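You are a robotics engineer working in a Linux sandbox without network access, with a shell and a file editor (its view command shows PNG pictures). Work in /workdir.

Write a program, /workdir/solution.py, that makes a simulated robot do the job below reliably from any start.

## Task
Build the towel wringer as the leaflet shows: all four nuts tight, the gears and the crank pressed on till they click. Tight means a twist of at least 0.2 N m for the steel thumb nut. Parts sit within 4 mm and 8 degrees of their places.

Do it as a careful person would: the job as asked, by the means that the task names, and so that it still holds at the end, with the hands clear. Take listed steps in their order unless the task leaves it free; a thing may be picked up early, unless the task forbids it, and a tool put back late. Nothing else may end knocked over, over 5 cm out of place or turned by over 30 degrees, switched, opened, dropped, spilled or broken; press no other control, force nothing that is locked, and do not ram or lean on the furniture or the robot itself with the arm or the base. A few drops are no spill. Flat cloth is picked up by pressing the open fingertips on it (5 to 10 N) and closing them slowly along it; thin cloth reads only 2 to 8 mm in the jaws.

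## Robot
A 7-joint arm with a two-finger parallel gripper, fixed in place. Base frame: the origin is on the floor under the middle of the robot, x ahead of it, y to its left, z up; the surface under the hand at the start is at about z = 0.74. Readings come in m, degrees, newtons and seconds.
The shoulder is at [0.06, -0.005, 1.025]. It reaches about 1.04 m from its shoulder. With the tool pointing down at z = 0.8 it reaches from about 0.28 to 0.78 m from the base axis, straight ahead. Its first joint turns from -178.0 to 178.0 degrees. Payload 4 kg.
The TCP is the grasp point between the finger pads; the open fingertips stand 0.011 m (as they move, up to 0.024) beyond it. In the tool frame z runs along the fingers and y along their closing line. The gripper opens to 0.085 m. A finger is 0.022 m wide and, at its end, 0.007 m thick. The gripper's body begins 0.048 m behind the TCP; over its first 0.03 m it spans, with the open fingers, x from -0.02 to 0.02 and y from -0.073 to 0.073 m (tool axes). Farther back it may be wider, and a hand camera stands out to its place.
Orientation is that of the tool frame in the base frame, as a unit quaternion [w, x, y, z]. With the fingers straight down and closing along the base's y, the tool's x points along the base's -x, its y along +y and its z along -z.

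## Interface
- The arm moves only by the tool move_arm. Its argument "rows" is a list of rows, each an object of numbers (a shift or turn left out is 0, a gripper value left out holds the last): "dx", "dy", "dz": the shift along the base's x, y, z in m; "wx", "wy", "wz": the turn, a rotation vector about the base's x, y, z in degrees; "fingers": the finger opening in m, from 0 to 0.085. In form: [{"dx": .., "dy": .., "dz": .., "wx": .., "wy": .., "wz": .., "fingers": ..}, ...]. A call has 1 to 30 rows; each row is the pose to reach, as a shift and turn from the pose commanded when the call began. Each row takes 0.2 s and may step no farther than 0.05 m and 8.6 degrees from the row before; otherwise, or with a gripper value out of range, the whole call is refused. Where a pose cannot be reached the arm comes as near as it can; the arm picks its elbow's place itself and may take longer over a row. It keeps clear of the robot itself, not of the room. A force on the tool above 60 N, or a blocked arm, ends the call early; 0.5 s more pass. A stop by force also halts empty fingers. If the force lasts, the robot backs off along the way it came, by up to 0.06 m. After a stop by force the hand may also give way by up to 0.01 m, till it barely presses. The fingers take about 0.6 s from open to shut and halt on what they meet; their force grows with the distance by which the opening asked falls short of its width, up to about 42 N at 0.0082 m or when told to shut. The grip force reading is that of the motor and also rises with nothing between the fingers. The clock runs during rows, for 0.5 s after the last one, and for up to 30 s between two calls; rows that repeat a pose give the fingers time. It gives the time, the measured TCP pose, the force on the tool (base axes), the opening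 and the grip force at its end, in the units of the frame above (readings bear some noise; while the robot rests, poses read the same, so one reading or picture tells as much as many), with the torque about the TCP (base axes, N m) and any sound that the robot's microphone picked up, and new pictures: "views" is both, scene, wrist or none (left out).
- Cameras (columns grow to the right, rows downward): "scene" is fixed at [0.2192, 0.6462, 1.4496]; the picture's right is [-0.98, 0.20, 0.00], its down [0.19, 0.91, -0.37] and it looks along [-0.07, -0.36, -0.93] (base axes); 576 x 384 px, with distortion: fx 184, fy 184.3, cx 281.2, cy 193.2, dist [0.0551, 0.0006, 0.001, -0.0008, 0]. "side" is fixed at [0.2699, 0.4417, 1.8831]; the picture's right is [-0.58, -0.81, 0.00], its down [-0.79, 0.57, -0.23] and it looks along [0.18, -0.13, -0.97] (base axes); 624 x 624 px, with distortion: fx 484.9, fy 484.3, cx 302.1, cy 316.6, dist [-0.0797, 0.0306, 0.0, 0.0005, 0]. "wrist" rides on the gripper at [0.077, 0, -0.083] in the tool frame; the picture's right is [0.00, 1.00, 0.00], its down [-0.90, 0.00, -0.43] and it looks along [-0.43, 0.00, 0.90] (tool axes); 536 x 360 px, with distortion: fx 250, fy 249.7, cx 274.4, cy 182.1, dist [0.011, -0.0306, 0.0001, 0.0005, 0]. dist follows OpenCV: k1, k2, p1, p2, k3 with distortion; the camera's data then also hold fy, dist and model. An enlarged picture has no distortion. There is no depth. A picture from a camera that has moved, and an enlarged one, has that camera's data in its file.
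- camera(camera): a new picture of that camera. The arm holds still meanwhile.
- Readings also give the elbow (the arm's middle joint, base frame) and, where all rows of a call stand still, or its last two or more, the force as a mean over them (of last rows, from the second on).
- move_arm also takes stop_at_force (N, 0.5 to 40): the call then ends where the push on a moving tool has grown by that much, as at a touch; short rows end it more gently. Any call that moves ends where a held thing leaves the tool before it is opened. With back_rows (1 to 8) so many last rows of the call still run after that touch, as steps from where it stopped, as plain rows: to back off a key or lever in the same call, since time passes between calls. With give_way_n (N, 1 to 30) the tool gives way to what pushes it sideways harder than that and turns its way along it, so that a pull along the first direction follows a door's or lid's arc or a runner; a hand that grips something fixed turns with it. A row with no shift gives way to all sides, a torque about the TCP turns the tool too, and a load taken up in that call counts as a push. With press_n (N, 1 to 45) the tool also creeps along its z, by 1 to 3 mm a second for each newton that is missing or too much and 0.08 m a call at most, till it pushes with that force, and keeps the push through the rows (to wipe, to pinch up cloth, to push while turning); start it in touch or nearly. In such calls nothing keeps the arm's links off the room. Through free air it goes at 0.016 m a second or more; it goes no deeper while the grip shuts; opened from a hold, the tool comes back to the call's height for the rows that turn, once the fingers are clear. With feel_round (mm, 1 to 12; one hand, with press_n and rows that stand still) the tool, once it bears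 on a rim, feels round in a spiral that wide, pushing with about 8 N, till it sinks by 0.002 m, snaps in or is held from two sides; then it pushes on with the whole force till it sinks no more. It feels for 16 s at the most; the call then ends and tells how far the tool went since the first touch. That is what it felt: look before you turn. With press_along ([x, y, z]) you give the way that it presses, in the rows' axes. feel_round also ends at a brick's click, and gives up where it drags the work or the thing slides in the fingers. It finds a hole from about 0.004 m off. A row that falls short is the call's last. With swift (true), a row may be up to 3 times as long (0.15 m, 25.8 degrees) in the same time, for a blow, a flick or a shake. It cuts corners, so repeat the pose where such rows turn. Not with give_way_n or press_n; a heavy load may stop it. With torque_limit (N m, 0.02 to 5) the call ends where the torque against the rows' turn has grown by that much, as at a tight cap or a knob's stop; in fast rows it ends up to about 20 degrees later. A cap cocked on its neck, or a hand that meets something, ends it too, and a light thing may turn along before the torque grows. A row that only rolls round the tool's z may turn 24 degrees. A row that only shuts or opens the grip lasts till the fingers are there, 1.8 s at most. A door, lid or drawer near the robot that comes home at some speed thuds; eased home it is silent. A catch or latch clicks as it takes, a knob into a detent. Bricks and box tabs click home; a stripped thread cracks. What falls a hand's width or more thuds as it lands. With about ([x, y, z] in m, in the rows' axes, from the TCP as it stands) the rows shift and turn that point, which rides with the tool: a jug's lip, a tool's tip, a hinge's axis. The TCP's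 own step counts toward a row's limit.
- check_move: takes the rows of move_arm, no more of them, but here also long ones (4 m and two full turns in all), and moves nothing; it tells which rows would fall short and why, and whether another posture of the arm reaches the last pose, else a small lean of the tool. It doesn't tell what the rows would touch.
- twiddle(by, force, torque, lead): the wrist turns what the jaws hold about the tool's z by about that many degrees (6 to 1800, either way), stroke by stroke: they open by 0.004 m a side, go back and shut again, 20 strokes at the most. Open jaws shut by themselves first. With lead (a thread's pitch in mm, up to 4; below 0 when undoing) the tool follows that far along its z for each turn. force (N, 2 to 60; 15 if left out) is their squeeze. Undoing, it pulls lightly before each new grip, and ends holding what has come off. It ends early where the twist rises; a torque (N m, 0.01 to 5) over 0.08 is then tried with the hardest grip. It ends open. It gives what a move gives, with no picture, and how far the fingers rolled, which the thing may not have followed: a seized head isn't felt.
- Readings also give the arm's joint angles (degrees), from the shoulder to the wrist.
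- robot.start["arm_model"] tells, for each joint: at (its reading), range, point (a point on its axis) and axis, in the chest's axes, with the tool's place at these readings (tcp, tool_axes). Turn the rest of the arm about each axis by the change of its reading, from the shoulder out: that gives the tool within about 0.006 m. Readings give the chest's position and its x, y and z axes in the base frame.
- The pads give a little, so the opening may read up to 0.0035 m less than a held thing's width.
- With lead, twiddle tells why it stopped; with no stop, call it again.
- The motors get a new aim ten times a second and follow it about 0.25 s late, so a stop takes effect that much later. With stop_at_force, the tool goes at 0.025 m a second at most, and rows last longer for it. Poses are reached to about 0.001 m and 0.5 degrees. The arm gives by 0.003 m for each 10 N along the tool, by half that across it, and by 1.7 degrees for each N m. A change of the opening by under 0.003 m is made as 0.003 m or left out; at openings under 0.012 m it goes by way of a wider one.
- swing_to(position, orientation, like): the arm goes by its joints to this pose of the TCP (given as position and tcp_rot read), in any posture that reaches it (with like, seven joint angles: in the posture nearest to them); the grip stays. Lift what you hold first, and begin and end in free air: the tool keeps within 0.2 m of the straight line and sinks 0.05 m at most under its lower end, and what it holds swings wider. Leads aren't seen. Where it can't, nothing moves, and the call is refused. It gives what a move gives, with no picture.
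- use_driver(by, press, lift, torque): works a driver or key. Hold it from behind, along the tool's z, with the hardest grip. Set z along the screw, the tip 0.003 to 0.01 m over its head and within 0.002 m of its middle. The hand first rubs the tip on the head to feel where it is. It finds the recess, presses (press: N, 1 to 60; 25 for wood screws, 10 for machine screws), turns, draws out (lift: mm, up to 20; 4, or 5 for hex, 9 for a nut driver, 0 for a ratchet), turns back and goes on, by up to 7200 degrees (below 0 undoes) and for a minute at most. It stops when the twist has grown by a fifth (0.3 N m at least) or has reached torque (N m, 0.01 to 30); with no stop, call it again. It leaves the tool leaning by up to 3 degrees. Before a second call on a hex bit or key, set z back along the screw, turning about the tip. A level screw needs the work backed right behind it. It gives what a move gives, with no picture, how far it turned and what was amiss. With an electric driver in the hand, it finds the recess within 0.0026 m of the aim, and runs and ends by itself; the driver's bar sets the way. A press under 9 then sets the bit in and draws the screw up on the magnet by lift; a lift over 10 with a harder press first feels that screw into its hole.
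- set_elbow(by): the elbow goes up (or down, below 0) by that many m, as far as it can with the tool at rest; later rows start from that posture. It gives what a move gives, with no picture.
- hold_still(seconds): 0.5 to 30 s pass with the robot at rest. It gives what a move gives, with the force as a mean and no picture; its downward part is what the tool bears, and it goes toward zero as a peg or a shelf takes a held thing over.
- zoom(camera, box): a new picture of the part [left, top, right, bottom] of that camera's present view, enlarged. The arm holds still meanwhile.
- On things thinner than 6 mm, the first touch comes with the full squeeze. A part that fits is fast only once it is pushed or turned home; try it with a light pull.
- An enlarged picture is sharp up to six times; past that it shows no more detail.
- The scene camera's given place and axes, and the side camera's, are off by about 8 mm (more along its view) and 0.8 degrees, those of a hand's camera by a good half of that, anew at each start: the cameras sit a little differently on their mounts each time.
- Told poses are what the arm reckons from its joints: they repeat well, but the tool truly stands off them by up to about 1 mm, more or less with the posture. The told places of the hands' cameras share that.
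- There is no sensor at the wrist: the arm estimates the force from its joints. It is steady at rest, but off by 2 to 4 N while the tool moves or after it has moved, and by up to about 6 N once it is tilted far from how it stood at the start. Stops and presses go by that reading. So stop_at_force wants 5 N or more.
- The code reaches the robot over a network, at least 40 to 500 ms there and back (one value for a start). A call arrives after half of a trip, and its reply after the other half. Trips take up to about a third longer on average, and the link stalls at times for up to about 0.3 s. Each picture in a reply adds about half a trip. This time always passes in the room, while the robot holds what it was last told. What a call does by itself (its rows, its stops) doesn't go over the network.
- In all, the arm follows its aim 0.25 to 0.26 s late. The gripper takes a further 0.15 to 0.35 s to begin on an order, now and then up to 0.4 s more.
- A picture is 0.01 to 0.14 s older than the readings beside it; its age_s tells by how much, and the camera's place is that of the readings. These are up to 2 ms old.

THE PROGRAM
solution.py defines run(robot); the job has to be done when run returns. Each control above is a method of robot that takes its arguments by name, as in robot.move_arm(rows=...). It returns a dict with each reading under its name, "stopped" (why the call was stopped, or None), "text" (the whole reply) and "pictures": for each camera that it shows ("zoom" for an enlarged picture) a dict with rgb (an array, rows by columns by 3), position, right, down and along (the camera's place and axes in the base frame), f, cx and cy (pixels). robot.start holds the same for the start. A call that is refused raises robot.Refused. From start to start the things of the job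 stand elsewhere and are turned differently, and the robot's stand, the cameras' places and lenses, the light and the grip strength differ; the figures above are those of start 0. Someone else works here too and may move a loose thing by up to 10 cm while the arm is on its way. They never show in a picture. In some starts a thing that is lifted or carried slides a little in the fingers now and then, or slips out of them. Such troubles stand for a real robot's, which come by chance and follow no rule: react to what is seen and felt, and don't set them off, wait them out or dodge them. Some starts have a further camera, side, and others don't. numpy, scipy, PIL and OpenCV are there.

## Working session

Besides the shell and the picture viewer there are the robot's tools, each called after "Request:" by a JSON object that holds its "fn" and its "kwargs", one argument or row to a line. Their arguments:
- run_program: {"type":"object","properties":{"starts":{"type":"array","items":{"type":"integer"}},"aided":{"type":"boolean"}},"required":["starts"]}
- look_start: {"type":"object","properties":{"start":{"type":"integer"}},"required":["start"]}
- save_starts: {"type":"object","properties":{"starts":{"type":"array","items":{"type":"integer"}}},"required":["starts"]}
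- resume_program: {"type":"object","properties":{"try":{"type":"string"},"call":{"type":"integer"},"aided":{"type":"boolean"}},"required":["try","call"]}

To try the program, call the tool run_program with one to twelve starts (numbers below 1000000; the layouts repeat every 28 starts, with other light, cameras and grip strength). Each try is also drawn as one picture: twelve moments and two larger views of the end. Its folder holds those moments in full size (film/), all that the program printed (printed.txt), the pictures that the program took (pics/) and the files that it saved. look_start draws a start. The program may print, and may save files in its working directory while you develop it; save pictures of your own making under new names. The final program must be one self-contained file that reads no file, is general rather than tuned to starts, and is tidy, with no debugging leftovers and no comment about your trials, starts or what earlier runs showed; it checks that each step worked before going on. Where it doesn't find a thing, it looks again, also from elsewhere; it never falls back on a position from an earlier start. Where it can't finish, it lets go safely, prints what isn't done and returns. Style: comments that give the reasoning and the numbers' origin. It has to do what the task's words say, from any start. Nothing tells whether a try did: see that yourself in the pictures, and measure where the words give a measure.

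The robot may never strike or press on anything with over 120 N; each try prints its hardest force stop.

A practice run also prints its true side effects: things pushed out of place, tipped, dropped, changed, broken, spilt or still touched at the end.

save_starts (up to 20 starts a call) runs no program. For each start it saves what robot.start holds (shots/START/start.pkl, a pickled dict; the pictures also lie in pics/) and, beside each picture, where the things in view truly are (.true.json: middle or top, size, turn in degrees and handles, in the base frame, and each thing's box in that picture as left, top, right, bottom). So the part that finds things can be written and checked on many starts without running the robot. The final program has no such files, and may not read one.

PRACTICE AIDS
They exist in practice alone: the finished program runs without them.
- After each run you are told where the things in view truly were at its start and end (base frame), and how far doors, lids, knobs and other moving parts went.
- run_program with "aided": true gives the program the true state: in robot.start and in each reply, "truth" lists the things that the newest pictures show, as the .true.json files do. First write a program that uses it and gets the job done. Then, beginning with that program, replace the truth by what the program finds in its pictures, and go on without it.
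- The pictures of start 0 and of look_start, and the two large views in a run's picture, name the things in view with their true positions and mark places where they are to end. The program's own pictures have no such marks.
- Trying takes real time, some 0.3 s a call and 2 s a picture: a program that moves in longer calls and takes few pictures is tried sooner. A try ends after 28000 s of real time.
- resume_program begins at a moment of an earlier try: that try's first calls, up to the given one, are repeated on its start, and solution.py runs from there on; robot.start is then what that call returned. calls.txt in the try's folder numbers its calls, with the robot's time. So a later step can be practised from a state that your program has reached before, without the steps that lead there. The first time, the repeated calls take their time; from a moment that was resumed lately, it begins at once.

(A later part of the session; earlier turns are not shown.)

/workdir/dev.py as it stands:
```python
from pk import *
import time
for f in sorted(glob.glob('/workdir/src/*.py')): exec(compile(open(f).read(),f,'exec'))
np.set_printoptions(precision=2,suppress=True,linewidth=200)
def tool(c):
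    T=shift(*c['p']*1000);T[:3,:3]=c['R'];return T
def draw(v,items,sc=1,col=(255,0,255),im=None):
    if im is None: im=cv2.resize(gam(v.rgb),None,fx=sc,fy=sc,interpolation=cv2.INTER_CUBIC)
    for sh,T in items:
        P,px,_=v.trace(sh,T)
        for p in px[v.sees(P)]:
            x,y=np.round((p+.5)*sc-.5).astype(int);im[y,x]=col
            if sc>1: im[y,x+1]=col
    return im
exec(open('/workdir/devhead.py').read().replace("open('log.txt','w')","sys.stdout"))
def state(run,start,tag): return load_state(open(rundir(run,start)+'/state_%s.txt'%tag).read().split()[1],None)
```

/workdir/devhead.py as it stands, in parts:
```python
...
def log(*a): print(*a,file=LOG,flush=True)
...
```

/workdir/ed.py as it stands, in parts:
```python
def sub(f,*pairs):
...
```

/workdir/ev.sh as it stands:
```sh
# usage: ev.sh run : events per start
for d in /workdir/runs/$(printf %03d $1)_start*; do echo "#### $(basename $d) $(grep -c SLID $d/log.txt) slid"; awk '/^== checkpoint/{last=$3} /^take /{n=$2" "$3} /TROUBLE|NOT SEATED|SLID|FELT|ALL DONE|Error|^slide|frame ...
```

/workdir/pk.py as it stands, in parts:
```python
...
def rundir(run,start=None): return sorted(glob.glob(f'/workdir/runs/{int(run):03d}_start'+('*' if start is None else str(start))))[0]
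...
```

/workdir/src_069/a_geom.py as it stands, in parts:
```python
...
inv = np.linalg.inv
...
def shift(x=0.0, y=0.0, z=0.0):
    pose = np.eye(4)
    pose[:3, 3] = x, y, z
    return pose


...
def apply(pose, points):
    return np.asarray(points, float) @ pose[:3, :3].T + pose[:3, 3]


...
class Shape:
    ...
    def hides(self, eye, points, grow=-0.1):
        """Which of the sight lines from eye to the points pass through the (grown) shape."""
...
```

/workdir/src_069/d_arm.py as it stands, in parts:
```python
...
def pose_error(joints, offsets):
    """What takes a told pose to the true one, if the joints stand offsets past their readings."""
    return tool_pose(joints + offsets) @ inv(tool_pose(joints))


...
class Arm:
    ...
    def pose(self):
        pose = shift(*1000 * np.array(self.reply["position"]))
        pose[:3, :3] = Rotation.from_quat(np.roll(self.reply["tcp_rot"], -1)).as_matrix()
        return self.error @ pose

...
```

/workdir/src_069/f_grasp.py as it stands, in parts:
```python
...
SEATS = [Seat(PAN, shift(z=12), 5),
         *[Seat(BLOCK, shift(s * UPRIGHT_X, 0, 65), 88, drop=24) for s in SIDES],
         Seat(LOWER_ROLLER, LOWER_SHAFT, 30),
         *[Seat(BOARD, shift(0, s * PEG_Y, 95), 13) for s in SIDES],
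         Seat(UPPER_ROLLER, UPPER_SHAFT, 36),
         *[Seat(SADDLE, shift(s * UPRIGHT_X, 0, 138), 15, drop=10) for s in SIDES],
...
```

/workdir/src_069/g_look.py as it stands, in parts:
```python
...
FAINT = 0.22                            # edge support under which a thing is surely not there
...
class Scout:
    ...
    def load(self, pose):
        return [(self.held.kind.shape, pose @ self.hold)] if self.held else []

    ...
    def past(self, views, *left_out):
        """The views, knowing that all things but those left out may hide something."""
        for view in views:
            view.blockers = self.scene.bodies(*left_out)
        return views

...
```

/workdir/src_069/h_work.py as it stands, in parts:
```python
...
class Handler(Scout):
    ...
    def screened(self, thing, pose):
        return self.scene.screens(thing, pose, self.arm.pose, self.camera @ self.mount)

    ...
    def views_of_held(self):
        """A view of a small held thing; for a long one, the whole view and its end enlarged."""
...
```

View /workdir/m.jpg

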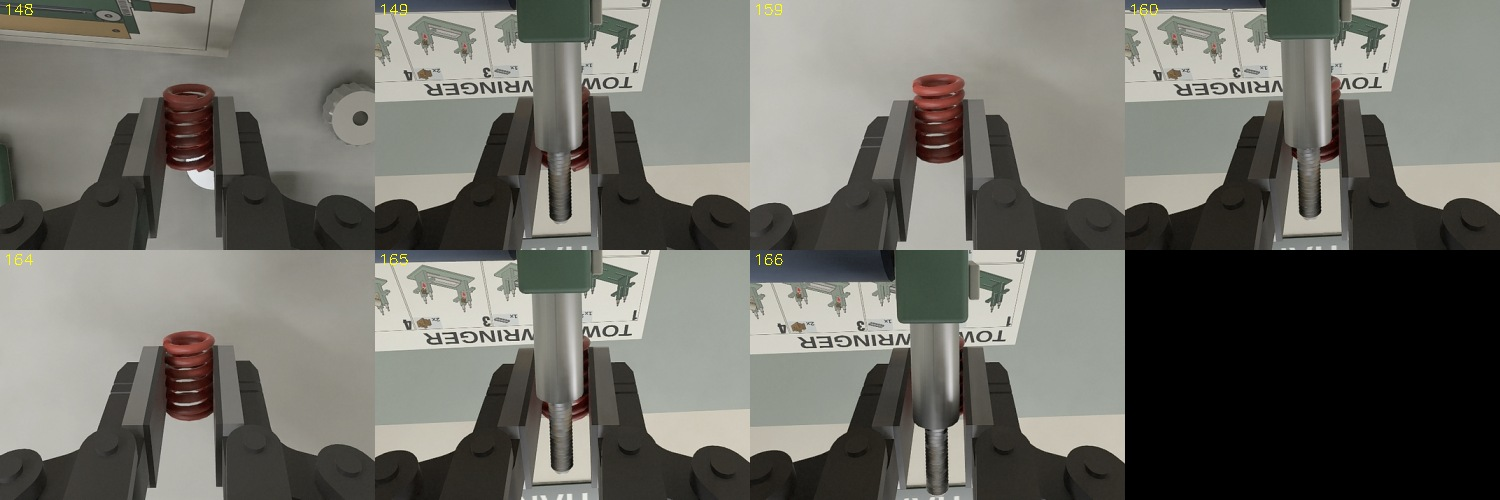

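```bash
cd /workdir && cat > t.py <<'E'
exec(open('dev.py').read())
import collections
R=collections.defaultdict(list)
for run,starts in ((69,range(188,200)),(66,range(176,188))):
  for st in starts:
    P=pickle.load(open(rundir(run,st)+'/meta.pkl','rb'));L=open(rundir(run,st)+'/log.txt').read().split('\n');tag=None
    for k,l in enumerate(L):
        if l.startswith('== check'):
            tag=l.split()[2];i={'survey':0,'handy':1}.get(tag) if tag in('survey','handy') else int(tag[1:])+1;w=None
        if l.startswith('hold') and (L[k+1].startswith('frame') or L[k+2].startswith('frame')) and i<19:
            w=w or state(run,st,tag);sc=w.scene;seat=SEATS[i];c=P[int(L[k-1].split()[-1])]
            eye=apply(pose_error(c['q'],w.arm.offsets)@tool(c)@w.camera@w.mount,0*Z)
            before=5 if any(x.startswith('frame') for x in L[k-4:k]) else 12
            pts=apply(sc.frame.pose@shift(*(seat.entry+before)*seat.out)@seat.pose,seat.kind.rough.points)
            h=np.mean(np.any([s.hides(apply(inv(at),eye),apply(inv(at),pts),1.) for s,at in [t.body for t in sc.things if t.built_in is not None or t is sc.frame]],axis=0))
            R[seat.kind.name].append(h)
            if L[k+1]=='SLID':print(st,seat.kind.name,'%.2f'%h,' '.join(l.split()))
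for k,v in R.items():print(k,len(v),np.percentile(v,[50,75,90,97,100]),np.mean(np.array(v)>.4).round(2))
E
python t.py
```

```text
190 thumb nut 0.00 hold [2. 0.1 0. ] [0. 0.1 0. ] 0.60 [0.1 0.1 3.2] [ 0. 1. -0.] 0.78
191 spring 0.78 hold [-0.3 0.2 -0.9] [-0. 0. 0.] 0.27 [ 0.3 -0. 3.1] [-0. 23.6 0. ] 0.51
191 spring 0.78 hold [-0.4 -0.2 -1.4] [-0. -0. 0.] 0.21 [-0.1 0.3 2.8] [ 0. 7.6 -0. ] 0.57
191 spring 0.93 hold [ 0. -0. 0.] [-0. -0. 0.] 0.00 [ 0. -0.1 2.2] [ 0. 20.3 -0. ] 0.39
192 feed board 0.00 hold [-0.3 -0.8 0.2] [ 0. -0.3 -0. ] 0.35 [-0.7 -0. 5.5] [0.2 0.1 0. ] 0.83
192 pressure saddle 0.16 hold [2.2 0.1 0.6] [-0.1 -0.1 0.2] 0.56 [0.6 0.1 3.1] [-0. 4.6 -0. ] 0.74
196 thumb nut 0.00 hold [2.2 0.2 0. ] [ 0. -0. 0.] 0.27 [1.4 0. 2.6] [-0. -0.7 0. ] 0.75
198 lower roller 0.00 hold [ 0.9 -0.5 -0.3] [ 0.1 0.8 -0.1] 0.64 [-0.7 -0.5 0. ] [ 0. 3.3 -0.1] 0.77
179 bearing block 0.01 hold [ 0.9 0.4 -0. ] [ 0.1 -0.2 -0.1] 0.65 [-0. 0.4 2.1] [ 0.1 -0.6 -0.1] 0.73
185 bearing block 0.01 hold [ 2.5 -0. -0. ] [ 0. -0.3 -0. ] 0.62 [0.4 0.3 2.8] [-0. -1. 0.1] 0.76
drip pan 48 [0. 0. 0. 0. 0.] 0.0
bearing block 96 [0.02 0.04 0.04 0.05 0.06] 0.0
lower roller 48 [0. 0. 0. 0. 0.] 0.0
feed board 96 [0. 0. 0. 0. 0.] 0.0
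upper roller 48 [0. 0. 0. 0. 0.] 0.0
pressure saddle 96 [0.06 0.15 0.26 0.3  0.43] 0.02
spring 98 [0.   0.19 0.22 0.78 0.93] 0.06
bridge 51 [0. 0. 0. 0. 0.] 0.0
thumb nut 194 [0. 0. 0. 0. 0.] 0.0
gear 96 [0. 0. 0. 0. 0.] 0.0
crank 48 [0. 0. 0. 0. 0.] 0.0
```

```bash
cd /workdir && python - <<'E'
from ed import sub
sub('h_',"""        if max(support, better) < FAINT and self.screened(thing, tool @ self.hold):
            return views
""","",
"""        views = self.past(self.views_of_held(), thing)
""","""        views = self.past(self.views_of_held(), thing)
        if self.screened(thing, tool @ self.hold):
            return views        # the few edges that show would only mislead
""")
E
sed -n '/def measure_hold/,/def place_for/p' src/h_work.py | grep -v 'log('; sh mk.sh
```

```text
    def measure_hold(self, squared=False):
        """Look how the held thing sits in the fingers; gives the views, which show more besides."""
        self.check_grip()
        thing, shape, tool = self.held, self.held.kind.shape, self.arm.pose
        views = self.past(self.views_of_held(), thing)
        if self.screened(thing, tool @ self.hold):
            return views        # the few edges that show would only mislead
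        pinch = tool @ shift(*apply(self.gripped, self.grasp.point))
        down = unit(-tool[2, :3] * (1, 0, 1))
        basis, widely = pinch @ from_axes(np.cross(Y, down), Y, down, 0 * Z), (4, 2.5, 1.5, 0.8)
        if squared:     # as the jaws turned it square, it may have been shoved along them
            self.gripped = inv(tool) @ fit(views, shape, tool @ self.gripped,
                                           (3, 0.01, 0.01, 0.01, 0.01, 0.01), widely, basis)[0]
        roll = 2 if thing.kind is BOARD else 0.3    # gripped aslant, a board may right itself
        loose = min(1, 35 / shape.radius)           # the jaws square up long things well
        # One camera tells depth poorly, so the depth at which the thing was gripped holds, unless
        # the picture is clearly better explained by its having slid.
        doubt = 1.2 * loose, 0.4, 0.01, roll, 0.4, 0.5 * loose
        pose, support = fit(views, shape, tool @ self.gripped, doubt, (2, 1.2, 0.8, 0.6), pinch)
        # A slide goes downward along the pads' faces, and may tilt it about the closing line.
        local, slides = inv(basis) @ tool @ self.gripped, []
        for far, tilt in itertools.product((0, 4, 9), (0, 4, -4, 10, -10, 20, -20)):
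            guess = basis @ motion((0, 0, far, 0, tilt, 0)) @ local
            doubt = 0.3, 0.4, 3 if far else 0.01, roll, 4, 0.3
            slid, better = fit(views, shape, guess, doubt, widely, basis)
            change = inv(basis) @ slid @ inv(local)
            swung = np.radians(abs(rotvec_of(change)[1])) * shape.radius
            if change[2, 3] > -0.5 and max(change[2, 3], swung) > 2:
                slides.append((better, slid))
        better, slid = max(slides, key=first, default=(0, pose))
        # Slanting coils, teeth and glints can mimic a slide, so they take more evidence.
        margins = {SPRING: max(0.2, support / 2), GEAR: 0.16, PAN: 0.16}
        if better > support + margins.get(thing.kind, 0.08):
            pose, support, self.gripped = slid, better, inv(tool) @ slid
        if support < FAINT:
            raise Trouble("it does not sit in the fingers as it should")
        self.hold, thing.pose = inv(tool) @ pose, pose
        return views

    def place_for(self, goal, seat=None):
```

Request:
{"fn": "run_program", "kwargs": {
  "starts": [200,201,202,203,130,132,134,135,204,205,206,207]
}}

```text
start 200: the program ran to its end; ended at 354 s after 156 calls; force stops 0; side effects: none; picture: runs/070_start200/film.png
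truly, at the start (base frame, m): wringer frame middle [0.655, -0.26, 0.841], turned 28.0 degrees; drip pan middle [0.502, -0.145, 0.751], turned 58.0 degrees; bearing block middle [0.399, -0.387, 0.753], turned -122.0 degrees; pressure saddle middle [0.296, -0.331, 0.752], turned -129.0 degrees; coil spring middle [0.239, -0.497, 0.753], turned 84.0 degrees; bearing block middle [0.206, -0.435, 0.753], turned -148.0 degrees; pressure saddle middle [0.31, -0.661, 0.752], turned -14.0 degrees; coil spring middle [0.404, -0.309, 0.753], turned 96.0 degrees; lower roller middle [0.685, 0.089, 0.768], turned 136.0 degrees; upper roller middle [0.749, 0.04, 0.768], turned 136.0 degrees; feed board middle [0.884, -0.023, 0.762], turned -141.0 degrees; feed board middle [0.932, -0.082, 0.762], turned -141.0 degrees; bridge middle [0.437, -0.554, 0.762], turned -135.0 degrees; steel thumb nut middle [0.344, -0.368, 0.747], turned -139.0 degrees; steel thumb nut middle [0.524, -0.578, 0.747], turned -101.0 degrees; steel thumb nut middle [0.44, -0.26, 0.747], turned -172.0 degrees
truly, at the end (base frame, m):

start 201: the program ran to its end; ended at 1990 s after 901 calls; force stops 0; side effects: none; picture: runs/070_start201/film.png
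truly, at the start (base frame, m): wringer frame middle [0.397, 0.479, 0.841], turned -75.0 degrees; drip pan middle [0.247, 0.3, 0.751], turned -57.0 degrees; bearing block middle [0.546, 0.233, 0.753], turned -80.0 degrees; pressure saddle middle [0.396, 0.158, 0.752], turned -152.0 degrees; coil spring middle [0.746, 0.093, 0.753], turned -20.0 degrees; bearing block middle [0.749, 0.158, 0.753], turned 163.0 degrees; pressure saddle middle [0.469, 0.167, 0.752], turned -3.0 degrees; coil spring middle [0.572, 0.197, 0.753], turned -41.0 degrees; lower roller middle [0.034, 0.523, 0.768], turned -136.0 degrees; upper roller middle [0.085, 0.585, 0.768], turned -136.0 degrees; feed board middle [0.19, 0.719, 0.762], turned -57.0 degrees; feed board middle [0.254, 0.76, 0.762], turned -57.0 degrees; bridge middle [0.643, 0.313, 0.762], turned -42.0 degrees; steel thumb nut middle [0.439, 0.22, 0.747], turned -121.0 degrees; steel thumb nut middle [0.6, 0.407, 0.747], turned 174.0 degrees; steel thumb nut middle [0.486, 0.293, 0.747], turned -150.0 degrees
truly, at the end (base frame, m): wringer frame middle [0.377, 0.477, 0.841], turned -65.0 degrees; drip pan middle [0.378, 0.476, 0.763], turned 115.0 degrees; bearing block middle [0.419, 0.386, 0.818], turned -65.0 degrees; pressure saddle middle [0.335, 0.568, 0.89], turned -65.0 degrees; coil spring middle [0.335, 0.568, 0.905], turned 65.0 degrees; bearing block middle [0.334, 0.568, 0.818], turned 115.0 degrees; pressure saddle middle [0.419, 0.387, 0.89], turned -65.0 degrees; coil spring middle [0.419, 0.386, 0.905], turned 4.0 degrees; lower roller middle [0.382, 0.464, 0.823], turned -155.0 degrees; upper roller middle [0.379, 0.473, 0.866], turned -155.0 degrees; feed board middle [0.316, 0.449, 0.839],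 turned -65.0 degrees; feed board middle [0.437, 0.505, 0.839], turned -65.0 degrees; bridge middle [0.377, 0.477, 0.924], turned 115.0 degrees; steel thumb nut middle [0.36, 0.579, 0.935], turned -87.0 degrees; steel thumb nut middle [0.309, 0.556, 0.935], turned -163.0 degrees; steel thumb nut middle [0.444, 0.398, 0.935], turned -130.0 degrees

start 202: the program ran to its end; ended at 2461 s after 882 calls; force stops 0; side effects: none; picture: runs/070_start202/film.png
truly, at the start (base frame, m): wringer frame middle [0.374, 0.548, 0.841], turned -136.0 degrees; drip pan middle [0.238, 0.365, 0.751], turned -52.0 degrees; bearing block middle [0.746, 0.169, 0.753], turned -115.0 degrees; pressure saddle middle [0.611, 0.236, 0.752], turned -115.0 degrees; coil spring middle [0.422, 0.293, 0.753], turned 151.0 degrees; bearing block middle [0.495, 0.148, 0.753], turned 151.0 degrees; pressure saddle middle [0.483, 0.353, 0.752], turned -94.0 degrees; coil spring middle [0.384, 0.213, 0.753], turned -148.0 degrees; lower roller middle [0.035, 0.628, 0.768], turned -117.0 degrees; upper roller middle [0.065, 0.703, 0.768], turned -118.0 degrees; feed board middle [0.235, 0.742, 0.762], turned -26.0 degrees; feed board middle [0.269, 0.81, 0.762], turned -26.0 degrees; bridge middle [0.624, 0.369, 0.762], turned -44.0 degrees; steel thumb nut middle [0.569, 0.293, 0.747], turned 146.0 degrees; steel thumb nut middle [0.665, 0.599, 0.747], turned 69.0 degrees; steel thumb nut middle [0.391, 0.339, 0.747], turned 5.0 degrees
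truly, at the end (base frame, m): wringer frame middle [0.338, 0.381, 0.841], turned -85.0 degrees; drip pan middle [0.339, 0.382, 0.763], turned -85.0 degrees; bearing block middle [0.329, 0.482, 0.818], turned -85.0 degrees; pressure saddle middle [0.346, 0.282, 0.89], turned -85.0 degrees; coil spring middle [0.346, 0.282, 0.905], turned 157.0 degrees; bearing block middle [0.346, 0.281, 0.818], turned 95.0 degrees; pressure saddle middle [0.33, 0.481, 0.89], turned -86.0 degrees; coil spring middle [0.33, 0.481, 0.905], turned -118.0 degrees; lower roller middle [0.339, 0.368, 0.823], turned -175.0 degrees; upper roller middle [0.339, 0.377, 0.866], turned -175.0 degrees; feed board middle [0.404, 0.387, 0.839], turned -85.0 degrees; feed board middle [0.273, 0.377, 0.839], turned 95.0 degrees; bridge middle [0.338, 0.381, 0.924], turned 95.0 degrees; steel thumb nut middle [0.374, 0.284, 0.935], turned 129.0 degrees; steel thumb nut middle [0.302, 0.479, 0.935], turned 119.0 degrees; steel thumb nut middle [0.358, 0.483, 0.935], turned -2.0 degrees

start 203: the program ran to its end; ended at 1901 s after 821 calls; force stops 0; side effects: none; picture: runs/070_start203/film.png
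truly, at the start (base frame, m): wringer frame middle [0.618, 0.182, 0.841], turned 138.0 degrees; drip pan middle [0.389, 0.216, 0.751], turned -88.0 degrees; bearing block middle [0.339, -0.212, 0.753], turned 21.0 degrees; pressure saddle middle [0.562, -0.083, 0.752], turned -85.0 degrees; coil spring middle [0.472, -0.124, 0.753], turned 109.0 degrees; bearing block middle [0.734, -0.025, 0.753], turned 6.0 degrees; pressure saddle middle [0.629, -0.003, 0.752], turned 111.0 degrees; coil spring middle [0.381, -0.275, 0.753], turned -33.0 degrees; lower roller middle [0.431, 0.487, 0.768], turned -179.0 degrees; upper roller middle [0.511, 0.496, 0.768], turned -180.0 degrees; feed board middle [0.632, 0.482, 0.762], turned -79.0 degrees; feed board middle [0.707, 0.497, 0.762], turned -79.0 degrees; bridge middle [0.665, -0.15, 0.762], turned -90.0 degrees; steel thumb nut middle [0.396, -0.363, 0.747], turned -149.0 degrees; steel thumb nut middle [0.536, -0.037, 0.747], turned 35.0 degrees; steel thumb nut middle [0.36, -0.16, 0.747], turned 78.0 degrees
truly, at the end (base frame, m): wringer frame middle [0.602, 0.187, 0.841], turned 143.0 degrees; drip pan middle [0.602, 0.187, 0.763], turned -36.0 degrees; bearing block middle [0.522, 0.247, 0.818], turned 143.0 degrees; pressure saddle middle [0.522, 0.246, 0.89], turned -37.0 degrees; coil spring middle [0.522, 0.246, 0.905], turned -177.0 degrees; bearing block middle [0.683, 0.127, 0.818], turned 143.0 degrees; pressure saddle middle [0.682, 0.127, 0.89], turned 143.0 degrees; coil spring middle [0.683, 0.128, 0.905], turned 50.0 degrees; lower roller middle [0.591, 0.195, 0.823], turned 53.0 degrees; upper roller middle [0.598, 0.189, 0.866], turned 53.0 degrees; feed board middle [0.563, 0.134, 0.839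], turned 144.0 degrees; feed board middle [0.642, 0.24, 0.839], turned 143.0 degrees; bridge middle [0.601, 0.187, 0.924], turned -37.0 degrees; steel thumb nut middle [0.505, 0.224, 0.935], turned -133.0 degrees; steel thumb nut middle [0.538, 0.269, 0.935], turned 31.0 degrees; steel thumb nut middle [0.699, 0.15, 0.935], turned 84.0 degrees

start 130: the program ran to its end; ended at 2389 s after 859 calls; force stops 0; side effects: none; picture: runs/070_start130/film.png
truly, at the start (base frame, m): wringer frame middle [0.609, 0.189, 0.841], turned -169.0 degrees; drip pan middle [0.368, 0.176, 0.751], turned 102.0 degrees; bearing block middle [0.422, -0.169, 0.753], turned 89.0 degrees; pressure saddle middle [0.378, -0.022, 0.752], turned 46.0 degrees; coil spring middle [0.706, 0.003, 0.753], turned 158.0 degrees; bearing block middle [0.489, -0.1, 0.753], turned 17.0 degrees; pressure saddle middle [0.552, -0.099, 0.752], turned -38.0 degrees; coil spring middle [0.451, 0.018, 0.753], turned 40.0 degrees; lower roller middle [0.428, 0.465, 0.768], turned -174.0 degrees; upper roller middle [0.507, 0.481, 0.768], turned -175.0 degrees; feed board middle [0.651, 0.493, 0.762], turned -86.0 degrees; feed board middle [0.727, 0.498, 0.762], turned -86.0 degrees; bridge middle [0.657, -0.15, 0.762], turned -90.0 degrees; steel thumb nut middle [0.635, 0.032, 0.747], turned -124.0 degrees; steel thumb nut middle [0.405, -0.26, 0.747], turned 177.0 degrees; steel thumb nut middle [0.558, -0.043, 0.747], turned -41.0 degrees
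truly, at the end (base frame, m): wringer frame middle [0.546, 0.234, 0.841], turned 161.0 degrees; drip pan middle [0.547, 0.235, 0.763], turned 161.0 degrees; bearing block middle [0.452, 0.267, 0.818], turned 161.0 degrees; pressure saddle middle [0.641, 0.202, 0.89], turned -19.0 degrees; coil spring middle [0.452, 0.266, 0.905], turned -162.0 degrees; bearing block middle [0.641, 0.202, 0.818], turned 161.0 degrees; pressure saddle middle [0.451, 0.266, 0.89], turned -19.0 degrees; coil spring middle [0.641, 0.202, 0.905], turned 92.0 degrees; lower roller middle [0.533, 0.24, 0.823], turned 71.0 degrees; upper roller middle [0.541, 0.235, 0.866], turned 71.0 degrees; feed board middle [0.525, 0.172, 0.839], turned 161.0 degrees; feed board middle [0.568, 0.297, 0.839], turned 161.0 degrees; bridge middle [0.546, 0.235, 0.924], turned -19.0 degrees; steel thumb nut middle [0.442, 0.24, 0.935], turned -143.0 degrees; steel thumb nut middle [0.649, 0.229, 0.935], turned -113.0 degrees; steel thumb nut middle [0.631, 0.176, 0.935], turned -73.0 degrees

start 132: the program ran to its end; ended at 1986 s after 809 calls; force stops 0; side effects: none; picture: runs/070_start132/film.png
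truly, at the start (base frame, m): wringer frame middle [0.361, 0.544, 0.841], turned -45.0 degrees; drip pan middle [0.187, 0.47, 0.751], turned -12.0 degrees; bearing block middle [0.284, 0.303, 0.753], turned -111.0 degrees; pressure saddle middle [0.667, 0.562, 0.752], turned -86.0 degrees; coil spring middle [0.515, 0.454, 0.753], turned 125.0 degrees; bearing block middle [0.555, 0.181, 0.753], turned -168.0 degrees; pressure saddle middle [0.579, 0.52, 0.752], turned -150.0 degrees; coil spring middle [0.602, 0.26, 0.753], turned 2.0 degrees; lower roller middle [0.012, 0.626, 0.768], turned -114.0 degrees; upper roller middle [0.037, 0.702, 0.768], turned -115.0 degrees; feed board middle [0.145, 0.765, 0.762], turned -53.0 degrees; feed board middle [0.206, 0.81, 0.762], turned -53.0 degrees; bridge middle [0.636, 0.362, 0.762], turned -41.0 degrees; steel thumb nut middle [0.592, 0.141, 0.747], turned 106.0 degrees; steel thumb nut middle [0.642, 0.048, 0.747], turned 167.0 degrees; steel thumb nut middle [0.45, 0.239, 0.747], turned -133.0 degrees
truly, at the end (base frame, m): wringer frame middle [0.341, 0.533, 0.841], turned -34.0 degrees; drip pan middle [0.342, 0.532, 0.763], turned -34.0 degrees; bearing block middle [0.258, 0.59, 0.818], turned -34.0 degrees; pressure saddle middle [0.259, 0.59, 0.89], turned -34.0 degrees; coil spring middle [0.258, 0.59, 0.905], turned 171.0 degrees; bearing block middle [0.423, 0.477, 0.818], turned 146.0 degrees; pressure saddle middle [0.424, 0.477, 0.89], turned 146.0 degrees; coil spring middle [0.423, 0.478, 0.905], turned 18.0 degrees; lower roller middle [0.352, 0.525, 0.823], turned -124.0 degrees; upper roller middle [0.345, 0.531, 0.866], turned -124.0 degrees; feed board middle [0.378, 0.589, 0.839],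 turned -34.0 degrees; feed board middle [0.304, 0.478, 0.839], turned -34.0 degrees; bridge middle [0.341, 0.534, 0.924], turned -34.0 degrees; steel thumb nut middle [0.408, 0.454, 0.935], turned 147.0 degrees; steel thumb nut middle [0.44, 0.5, 0.935], turned -133.0 degrees; steel thumb nut middle [0.274, 0.613, 0.935], turned -154.0 degrees

start 134: the program ran to its end; ended at 2109 s after 837 calls; force stops 0; side effects: none; picture: runs/070_start134/film.png
truly, at the start (base frame, m): wringer frame middle [0.616, 0.237, 0.841], turned -82.0 degrees; drip pan middle [0.424, 0.237, 0.751], turned -95.0 degrees; bearing block middle [0.545, -0.105, 0.753], turned -167.0 degrees; pressure saddle middle [0.416, -0.085, 0.752], turned 158.0 degrees; coil spring middle [0.582, -0.197, 0.753], turned -2.0 degrees; bearing block middle [0.453, -0.255, 0.753], turned 61.0 degrees; pressure saddle middle [0.753, 0.186, 0.752], turned -93.0 degrees; coil spring middle [0.785, 0.084, 0.753], turned -150.0 degrees; lower roller middle [0.44, 0.504, 0.768], turned -174.0 degrees; upper roller middle [0.519, 0.52, 0.768], turned -175.0 degrees; feed board middle [0.662, 0.519, 0.762], turned -88.0 degrees; feed board middle [0.738, 0.522, 0.762], turned -88.0 degrees; bridge middle [0.715, -0.1, 0.762], turned -90.0 degrees; steel thumb nut middle [0.642, 0.067, 0.747], turned 134.0 degrees; steel thumb nut middle [0.614, 0.014, 0.747], turned -39.0 degrees; steel thumb nut middle [0.924, 0.04, 0.747], turned -128.0 degrees
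truly, at the end (base frame, m): wringer frame middle [0.616, 0.237, 0.841], turned -82.0 degrees; drip pan middle [0.615, 0.238, 0.763], turned 98.0 degrees; bearing block middle [0.63, 0.139, 0.818], turned -82.0 degrees; pressure saddle middle [0.63, 0.139, 0.89], turned 98.0 degrees; coil spring middle [0.63, 0.139, 0.905], turned 43.0 degrees; bearing block middle [0.602, 0.337, 0.818], turned 98.0 degrees; pressure saddle middle [0.603, 0.337, 0.89], turned -82.0 degrees; coil spring middle [0.603, 0.337, 0.905], turned -133.0 degrees; lower roller middle [0.617, 0.224, 0.823], turned -172.0 degrees; upper roller middle [0.617, 0.233, 0.866], turned -172.0 degrees; feed board middle [0.681, 0.247, 0.839], turned -82.0 degrees; feed board middle [0.55, 0.228, 0.839], turned -82.0 degrees; bridge middle [0.617, 0.237, 0.924], turned 98.0 degrees; steel thumb nut middle [0.63, 0.34, 0.935], turned -143.0 degrees; steel thumb nut middle [0.657, 0.142, 0.935], turned -74.0 degrees; steel thumb nut middle [0.574, 0.333, 0.935], turned 71.0 degrees

start 135: the program ran to its end; ended at 1905 s after 800 calls; force stops 0; side effects: none; picture: runs/070_start135/film.png
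truly, at the start (base frame, m): wringer frame middle [0.653, 0.145, 0.841], turned 93.0 degrees; drip pan middle [0.459, 0.178, 0.751], turned -20.0 degrees; bearing block middle [0.579, -0.271, 0.753], turned 123.0 degrees; pressure saddle middle [0.485, 0.006, 0.752], turned -65.0 degrees; coil spring middle [0.488, -0.438, 0.753], turned -25.0 degrees; bearing block middle [0.632, -0.029, 0.753], turned -107.0 degrees; pressure saddle middle [0.564, -0.121, 0.752], turned -110.0 degrees; coil spring middle [0.572, -0.192, 0.753], turned 105.0 degrees; lower roller middle [0.417, 0.447, 0.768], turned 171.0 degrees; upper roller middle [0.497, 0.443, 0.768], turned 170.0 degrees; feed board middle [0.612, 0.425, 0.762], turned -81.0 degrees; feed board middle [0.687, 0.437, 0.762], turned -81.0 degrees; bridge middle [0.665, -0.2, 0.762], turned -90.0 degrees; steel thumb nut middle [0.728, -0.072, 0.747], turned 55.0 degrees; steel thumb nut middle [0.378, -0.297, 0.747], turned -180.0 degrees; steel thumb nut middle [0.474, 0.094, 0.747], turned -14.0 degrees
truly, at the end (base frame, m): wringer frame middle [0.653, 0.145, 0.841], turned 93.0 degrees; drip pan middle [0.653, 0.144, 0.763], turned -87.0 degrees; bearing block middle [0.658, 0.046, 0.818], turned 93.0 degrees; pressure saddle middle [0.648, 0.246, 0.89], turned -87.0 degrees; coil spring middle [0.649, 0.246, 0.905], turned 19.0 degrees; bearing block middle [0.649, 0.245, 0.818], turned 92.0 degrees; pressure saddle middle [0.658, 0.046, 0.89], turned -87.0 degrees; coil spring middle [0.658, 0.046, 0.905], turned 159.0 degrees; lower roller middle [0.655, 0.131, 0.823], turned -178.0 degrees; upper roller middle [0.653, 0.141, 0.866], turned 3.0 degrees; feed board middle [0.719, 0.148, 0.839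], turned -88.0 degrees; feed board middle [0.587, 0.142, 0.839], turned -88.0 degrees; bridge middle [0.654, 0.146, 0.924], turned 93.0 degrees; steel thumb nut middle [0.686, 0.046, 0.935], turned 66.0 degrees; steel thumb nut middle [0.63, 0.044, 0.935], turned -127.0 degrees; steel thumb nut middle [0.621, 0.244, 0.935], turned -9.0 degrees

start 204: the program ran to its end; ended at 1894 s after 813 calls; force stops 0; side effects: none; picture: runs/070_start204/film.png
truly, at the start (base frame, m): wringer frame middle [0.583, 0.232, 0.841], turned -90.0 degrees; drip pan middle [0.32, 0.301, 0.751], turned 83.0 degrees; bearing block middle [0.505, -0.008, 0.753], turned -30.0 degrees; pressure saddle middle [0.461, 0.108, 0.752], turned -125.0 degrees; coil spring middle [0.499, -0.08, 0.753], turned -110.0 degrees; bearing block middle [0.63, -0.244, 0.753], turned -103.0 degrees; pressure saddle middle [0.387, -0.059, 0.752], turned 144.0 degrees; coil spring middle [0.312, 0.132, 0.753], turned -93.0 degrees; lower roller middle [0.379, 0.546, 0.768], turned -178.0 degrees; upper roller middle [0.459, 0.557, 0.768], turned -179.0 degrees; feed board middle [0.574, 0.578, 0.762], turned -66.0 degrees; feed board middle [0.644, 0.609, 0.762], turned -66.0 degrees; bridge middle [0.642, -0.051, 0.762], turned -102.0 degrees; steel thumb nut middle [0.453, 0.309, 0.747], turned -158.0 degrees; steel thumb nut middle [0.33, -0.124, 0.747], turned 50.0 degrees; steel thumb nut middle [0.428, -0.219, 0.747], turned -161.0 degrees
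truly, at the end (base frame, m): wringer frame middle [0.583, 0.232, 0.841], turned -90.0 degrees; drip pan middle [0.583, 0.233, 0.763], turned -90.0 degrees; bearing block middle [0.582, 0.332, 0.818], turned -90.0 degrees; pressure saddle middle [0.583, 0.332, 0.89], turned -90.0 degrees; coil spring middle [0.583, 0.132, 0.905], turned -57.0 degrees; bearing block middle [0.584, 0.132, 0.818], turned -89.0 degrees; pressure saddle middle [0.584, 0.132, 0.89], turned 90.0 degrees; coil spring middle [0.582, 0.333, 0.905], turned 58.0 degrees; lower roller middle [0.583, 0.218, 0.823], turned -179.0 degrees; upper roller middle [0.584, 0.228, 0.866], turned -180.0 degrees; feed board middle [0.65, 0.233, 0.839], turned -89.0 degrees; feed board middle [0.517, 0.231, 0.839], turned -90.0 degrees; bridge middle [0.583, 0.231, 0.924], turned -90.0 degrees; steel thumb nut middle [0.61, 0.332, 0.935], turned 49.0 degrees; steel thumb nut middle [0.554, 0.332, 0.935], turned 70.0 degrees; steel thumb nut middle [0.556, 0.132, 0.935], turned -168.0 degrees

start 205: the program ran to its end; ended at 2345 s after 942 calls; force stops 0; side effects: none; picture: runs/070_start205/film.png
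truly, at the start (base frame, m): wringer frame middle [0.395, 0.488, 0.841], turned 132.0 degrees; drip pan middle [0.214, 0.384, 0.751], turned -75.0 degrees; bearing block middle [0.514, 0.199, 0.753], turned 159.0 degrees; pressure saddle middle [0.634, 0.028, 0.752], turned -144.0 degrees; coil spring middle [0.792, 0.146, 0.753], turned -63.0 degrees; bearing block middle [0.401, 0.102, 0.753], turned 20.0 degrees; pressure saddle middle [0.46, 0.232, 0.752], turned 123.0 degrees; coil spring middle [0.556, -0.029, 0.753], turned -127.0 degrees; lower roller middle [0.02, 0.581, 0.768], turned -142.0 degrees; upper roller middle [0.078, 0.636, 0.768], turned -143.0 degrees; feed board middle [0.16, 0.696, 0.762], turned -51.0 degrees; feed board middle [0.219, 0.744, 0.762], turned -51.0 degrees; bridge middle [0.682, 0.334, 0.762], turned -48.0 degrees; steel thumb nut middle [0.47, 0.061, 0.747], turned -67.0 degrees; steel thumb nut middle [0.369, 0.327, 0.747], turned -98.0 degrees; steel thumb nut middle [0.541, 0.256, 0.747], turned 27.0 degrees
truly, at the end (base frame, m): wringer frame middle [0.395, 0.488, 0.841], turned 132.0 degrees; drip pan middle [0.396, 0.488, 0.763], turned 133.0 degrees; bearing block middle [0.462, 0.414, 0.818], turned 132.0 degrees; pressure saddle middle [0.328, 0.563, 0.89], turned -48.0 degrees; coil spring middle [0.462, 0.414, 0.905], turned -16.0 degrees; bearing block middle [0.328, 0.563, 0.818], turned 132.0 degrees; pressure saddle middle [0.462, 0.415, 0.89], turned 132.0 degrees; coil spring middle [0.328, 0.563, 0.905], turned 18.0 degrees; lower roller middle [0.404, 0.478, 0.823], turned -138.0 degrees; upper roller middle [0.399, 0.485, 0.866], turned -138.0 degrees; feed board middle [0.346, 0.445, 0.839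], turned -48.0 degrees; feed board middle [0.444, 0.534, 0.839], turned -48.0 degrees; bridge middle [0.395, 0.488, 0.924], turned 132.0 degrees; steel thumb nut middle [0.442, 0.395, 0.935], turned -82.0 degrees; steel thumb nut middle [0.349, 0.581, 0.935], turned 38.0 degrees; steel thumb nut middle [0.308, 0.544, 0.935], turned 25.0 degrees

start 206: the program ran to its end; ended at 2016 s after 864 calls; force stops 0; side effects: none; picture: runs/070_start206/film.png
truly, at the start (base frame, m): wringer frame middle [0.585, 0.282, 0.841], turned -1.0 degrees; drip pan middle [0.367, 0.224, 0.751], turned -86.0 degrees; bearing block middle [0.579, -0.209, 0.753], turned -162.0 degrees; pressure saddle middle [0.756, 0.148, 0.752], turned -27.0 degrees; coil spring middle [0.355, 0.102, 0.753], turned -67.0 degrees; bearing block middle [0.344, -0.064, 0.753], turned -180.0 degrees; pressure saddle middle [0.366, -0.001, 0.752], turned -79.0 degrees; coil spring middle [0.691, 0.116, 0.753], turned 84.0 degrees; lower roller middle [0.393, 0.505, 0.768], turned 179.0 degrees; upper roller middle [0.473, 0.512, 0.768], turned 178.0 degrees; feed board middle [0.693, 0.515, 0.762], turned -82.0 degrees; feed board middle [0.768, 0.525, 0.762], turned -82.0 degrees; bridge middle [0.667, -0.058, 0.762], turned -84.0 degrees; steel thumb nut middle [0.675, -0.223, 0.747], turned -7.0 degrees; steel thumb nut middle [0.483, 0.085, 0.747], turned -39.0 degrees; steel thumb nut middle [0.408, -0.322, 0.747], turned -161.0 degrees
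truly, at the end (base frame, m): wringer frame middle [0.565, 0.189, 0.841], turned 55.0 degrees; drip pan middle [0.567, 0.189, 0.763], turned 55.0 degrees; bearing block middle [0.508, 0.107, 0.818], turned -125.0 degrees; pressure saddle middle [0.508, 0.107, 0.89], turned 55.0 degrees; coil spring middle [0.622, 0.272, 0.905], turned 23.0 degrees; bearing block middle [0.623, 0.271, 0.818], turned -125.0 degrees; pressure saddle middle [0.623, 0.271, 0.89], turned 55.0 degrees; coil spring middle [0.508, 0.107, 0.905], turned 110.0 degrees; lower roller middle [0.557, 0.178, 0.823], turned 145.0 degrees; upper roller middle [0.564, 0.185, 0.866], turned 145.0 degrees; feed board middle [0.619, 0.151, 0.839], turned -125.0 degrees; feed board middle [0.511, 0.227, 0.839], turned 55.0 degrees; bridge middle [0.566, 0.188, 0.924], turned 55.0 degrees; steel thumb nut middle [0.531, 0.091, 0.935], turned 9.0 degrees; steel thumb nut middle [0.6, 0.287, 0.935], turned -15.0 degrees; steel thumb nut middle [0.485, 0.123, 0.935], turned -151.0 degrees

start 207: the program ran to its end; ended at 2696 s after 1040 calls; force stops 0; side effects: none; picture: runs/070_start207/film.png
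truly, at the start (base frame, m): wringer frame middle [0.594, 0.223, 0.841], turned -1.0 degrees; drip pan middle [0.376, 0.211, 0.751], turned 71.0 degrees; bearing block middle [0.553, -0.177, 0.753], turned -162.0 degrees; pressure saddle middle [0.352, -0.073, 0.752], turned 98.0 degrees; coil spring middle [0.546, 0.091, 0.753], turned 61.0 degrees; bearing block middle [0.712, 0.028, 0.753], turned 55.0 degrees; pressure saddle middle [0.598, 0.099, 0.752], turned 85.0 degrees; coil spring middle [0.369, -0.007, 0.753], turned 28.0 degrees; lower roller middle [0.418, 0.458, 0.768], turned 174.0 degrees; upper roller middle [0.499, 0.458, 0.768], turned 173.0 degrees; feed board middle [0.646, 0.488, 0.762], turned -87.0 degrees; feed board middle [0.722, 0.492, 0.762], turned -87.0 degrees; bridge middle [0.694, -0.135, 0.762], turned -81.0 degrees; steel thumb nut middle [0.359, 0.067, 0.747], turned 43.0 degrees; steel thumb nut middle [0.794, -0.244, 0.747], turned 144.0 degrees; steel thumb nut middle [0.399, -0.278, 0.747], turned 162.0 degrees
truly, at the end (base frame, m): wringer frame middle [0.577, 0.193, 0.841], turned -18.0 degrees; drip pan middle [0.578, 0.192, 0.763], turned 162.0 degrees; bearing block middle [0.673, 0.163, 0.818], turned -17.0 degrees; pressure saddle middle [0.673, 0.162, 0.89], turned -17.0 degrees; coil spring middle [0.482, 0.223, 0.905], turned 144.0 degrees; bearing block middle [0.482, 0.223, 0.818], turned 163.0 degrees; pressure saddle middle [0.483, 0.222, 0.89], turned 163.0 degrees; coil spring middle [0.674, 0.163, 0.905], turned -75.0 degrees; lower roller middle [0.565, 0.197, 0.823], turned 73.0 degrees; upper roller middle [0.573, 0.193, 0.866], turned 72.0 degrees; feed board middle [0.558, 0.129, 0.839],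 turned 162.0 degrees; feed board middle [0.598, 0.256, 0.839], turned 162.0 degrees; bridge middle [0.577, 0.193, 0.924], turned -18.0 degrees; steel thumb nut middle [0.664, 0.136, 0.935], turned 23.0 degrees; steel thumb nut middle [0.681, 0.189, 0.935], turned 97.0 degrees; steel thumb nut middle [0.491, 0.249, 0.935], turned -129.0 degrees
```

```bash
cd /workdir && sh ev.sh 70 | grep -vE 'SLID$|REFUSED|frame again|\) slide|TROUBLE a LEFT|gear.*FELT|pan.*FELT' | cut -c1-200 | head -80; tail -40 runs/070_start200/log.txt | cut -c1-220; cat runs/070_start200/printed.txt | tail
```

```text
#### 070_start130 0 slid
  1150 >s15 (gear 2.8) TROUBLE it was no longer where it had been seen
  1333 >s18 (crank 3.0) ALL DONE
#### 070_start132 0 slid
  1282 >s18 (crank 2.5) ALL DONE
#### 070_start134 0 slid
  1308 >s18 (crank 1.6) ALL DONE
#### 070_start135 1 slid
  640 >s8 (spring 0.1) TROUBLE it was no longer where it had been seen
  1265 >s18 (crank 2.4) ALL DONE
#### 070_start200 0 slid
  229 >s0 (thumb nut) #135 move_arm LEFT THE TOOL
  264 >s0 (thumb nut) TROUBLE a thumb nut is in the frame's way
  266 >s0 (thumb nut) TROUBLE a thumb nut is in the frame's way
  268 >s0 (thumb nut) TROUBLE a thumb nut is in the frame's way
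  270 >s0 (thumb nut) TROUBLE a thumb nut is in the frame's way
  272 >s0 (thumb nut) TROUBLE a thumb nut is in the frame's way
  274 >s0 (thumb nut) TROUBLE a thumb nut is in the frame's way
  276 >s0 (thumb nut) TROUBLE a thumb nut is in the frame's way
#### 070_start201 0 slid
  249 > () missing ['thumb nut']
  636 >s5 (upper roller) FELT to -0.3
  1405 >s17 (crank 1.3) FELT to -0.2
  1420 >s18 (crank 1.3) ALL DONE
#### 070_start202 0 slid
  792 >s9 (spring 0.6) FELT to -0.2
  1376 >s18 (crank 1.6) ALL DONE
#### 070_start203 0 slid
  1261 >s17 (crank 2.5) FELT to -2.4
  1274 >s18 (crank 2.5) ALL DONE
#### 070_start204 0 slid
  676 >s9 (spring 0.8) TROUBLE it was no longer where it had been seen
  1280 >s18 (crank 1.8) ALL DONE
#### 070_start205 1 slid
  634 >s8 (spring 0.1) #369 swing_to LEFT THE TOOL THUD
  825 >s9 (spring 2.5) FELT to -0.7
  985 >s12 (thumb nut) #595 move_arm LEFT THE TOOL
  1488 >s18 (crank 1.6) ALL DONE
#### 070_start206 0 slid
  1070 >s14 (thumb nut) #679 move_arm LEFT THE TOOL THUD
  1352 >s18 (crank 2.1) ALL DONE
#### 070_start207 0 slid
  750 >s9 (spring 0.6) FELT to -1.8
  823 >s11 (thumb nut) TROUBLE it was no longer where it had been seen
  1078 >s14 (thumb nut) #683 move_arm LEFT THE TOOL
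  1183 >s14 (thumb nut) #749 move_arm LEFT THE TOOL
  1217 >s14 (thumb nut) #769 move_arm LEFT THE TOOL
  1449 >s16 (gear 2.6) #925 swing_to LEFT THE TOOL
  1532 >s17 (crank 6.0) #974 move_arm LEFT THE TOOL
  1637 >s18 (crank 2.2) ALL DONE
  #150 move_arm {'rows': 9} t 343.1 [ 474.4 -204.7 1085.6] F [1.3, 2.2, -0.5] w 85.2 0.1 q [-17, 14, 12, 84, -4, 73, 4]  
  #151 camera pic 70
  #152 zoom pic 71
close_up thumb nut [420.01 -83.82 752.49] [-0.    0.01  0.  ] [ 0.   -0.   -0.01] 0.18 0.99
lie [0.23 0.2  0.18 0.17 0.17 0.16 0.16 0.16] 0.12586075340464525 [ -1.     0.    -0.   752.49]
candidate thumb nut 0.54 [ 452.65 -223.18  747.59]
  #153 move_arm {'rows': 3} t 350.9 [ 496.7 -180.5 1083.6] F [0.7, -1.0, -0.9] w 85.2 0.0 q [-15, 14, 11, 84, -3, 71, 3]  
  #154 zoom pic 72
close_up thumb nut [ 451.5  -222.44  740.09] [-1.16  0.74  0.  ] [-0. -0. -0.] 0.50 1.00
  #155 move_arm {'rows': 7} t 353.4 [ 407.3 -319.3 1082.2] F [1.1, 2.6, -3.5] w 85.2 0.1 q [-28, 14, 19, 85, -6, 71, 6]  
  #156 zoom pic 73
close_up thumb nut [ 451.31 -222.84  740.09] [-0.19 -0.4  -0.  ] [-0. -0. -0.] 0.47 1.00
lie [0.6 0.6 0.6 0.6 0.6 0.6 0.6 0.6] 0.4242758366589269 [ -0.    -0.    -1.   755.09]
slide [-101.18  -16.78    0.  ] [  0.   0. -10.] ['thumb nut']
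TROUBLE a thumb nut is in the frame's way
slide [-101.18  -16.78    0.  ] [  0.   0. -10.] ['thumb nut']
TROUBLE a thumb nut is in the frame's way
slide [-101.18  -16.78    0.  ] [  0.   0. -10.] ['thumb nut']
TROUBLE a thumb nut is in the frame's way
slide [-101.18  -16.78    0.  ] [  0.   0. -10.] ['thumb nut']
TROUBLE a thumb nut is in the frame's way
slide [-101.18  -16.78    0.  ] [  0.   0. -10.] ['thumb nut']
TROUBLE a thumb nut is in the frame's way
slide [-101.18  -16.78    0.  ] [  0.   0. -10.] ['thumb nut']
TROUBLE a thumb nut is in the frame's way
slide [-101.18  -16.78    0.  ] [  0.   0. -10.] ['thumb nut']
TROUBLE a thumb nut is in the frame's way
Traceback (most recent call last):
  File "solution.py", line 2517, in job
    if i==1: w.persist(w.set_frame_handy);checkpoint(w,'handy')
             ~~~~~~~~~^^^^^^^^^^^^^^^^^^^
  File "solution.py", line 2433, in persist
    return step(*arguments)
  File "solution.py", line 2068, in set_frame_handy
    self.clear_away(blocking[0], [(BUILT, pose) for pose in way[::2]])
    ~~~~~~~~~~~~~~~^^^^^^^^^^^^^^^^^^^^^^^^^^^^^^^^^^^^^^^^^^^^^^^^^^^
  File "solution.py", line 2082, in clear_away
    raise Trouble(f"a {thing.kind.name} is in the frame's way")
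<run_path>.Trouble: a thumb nut is in the frame's way
```

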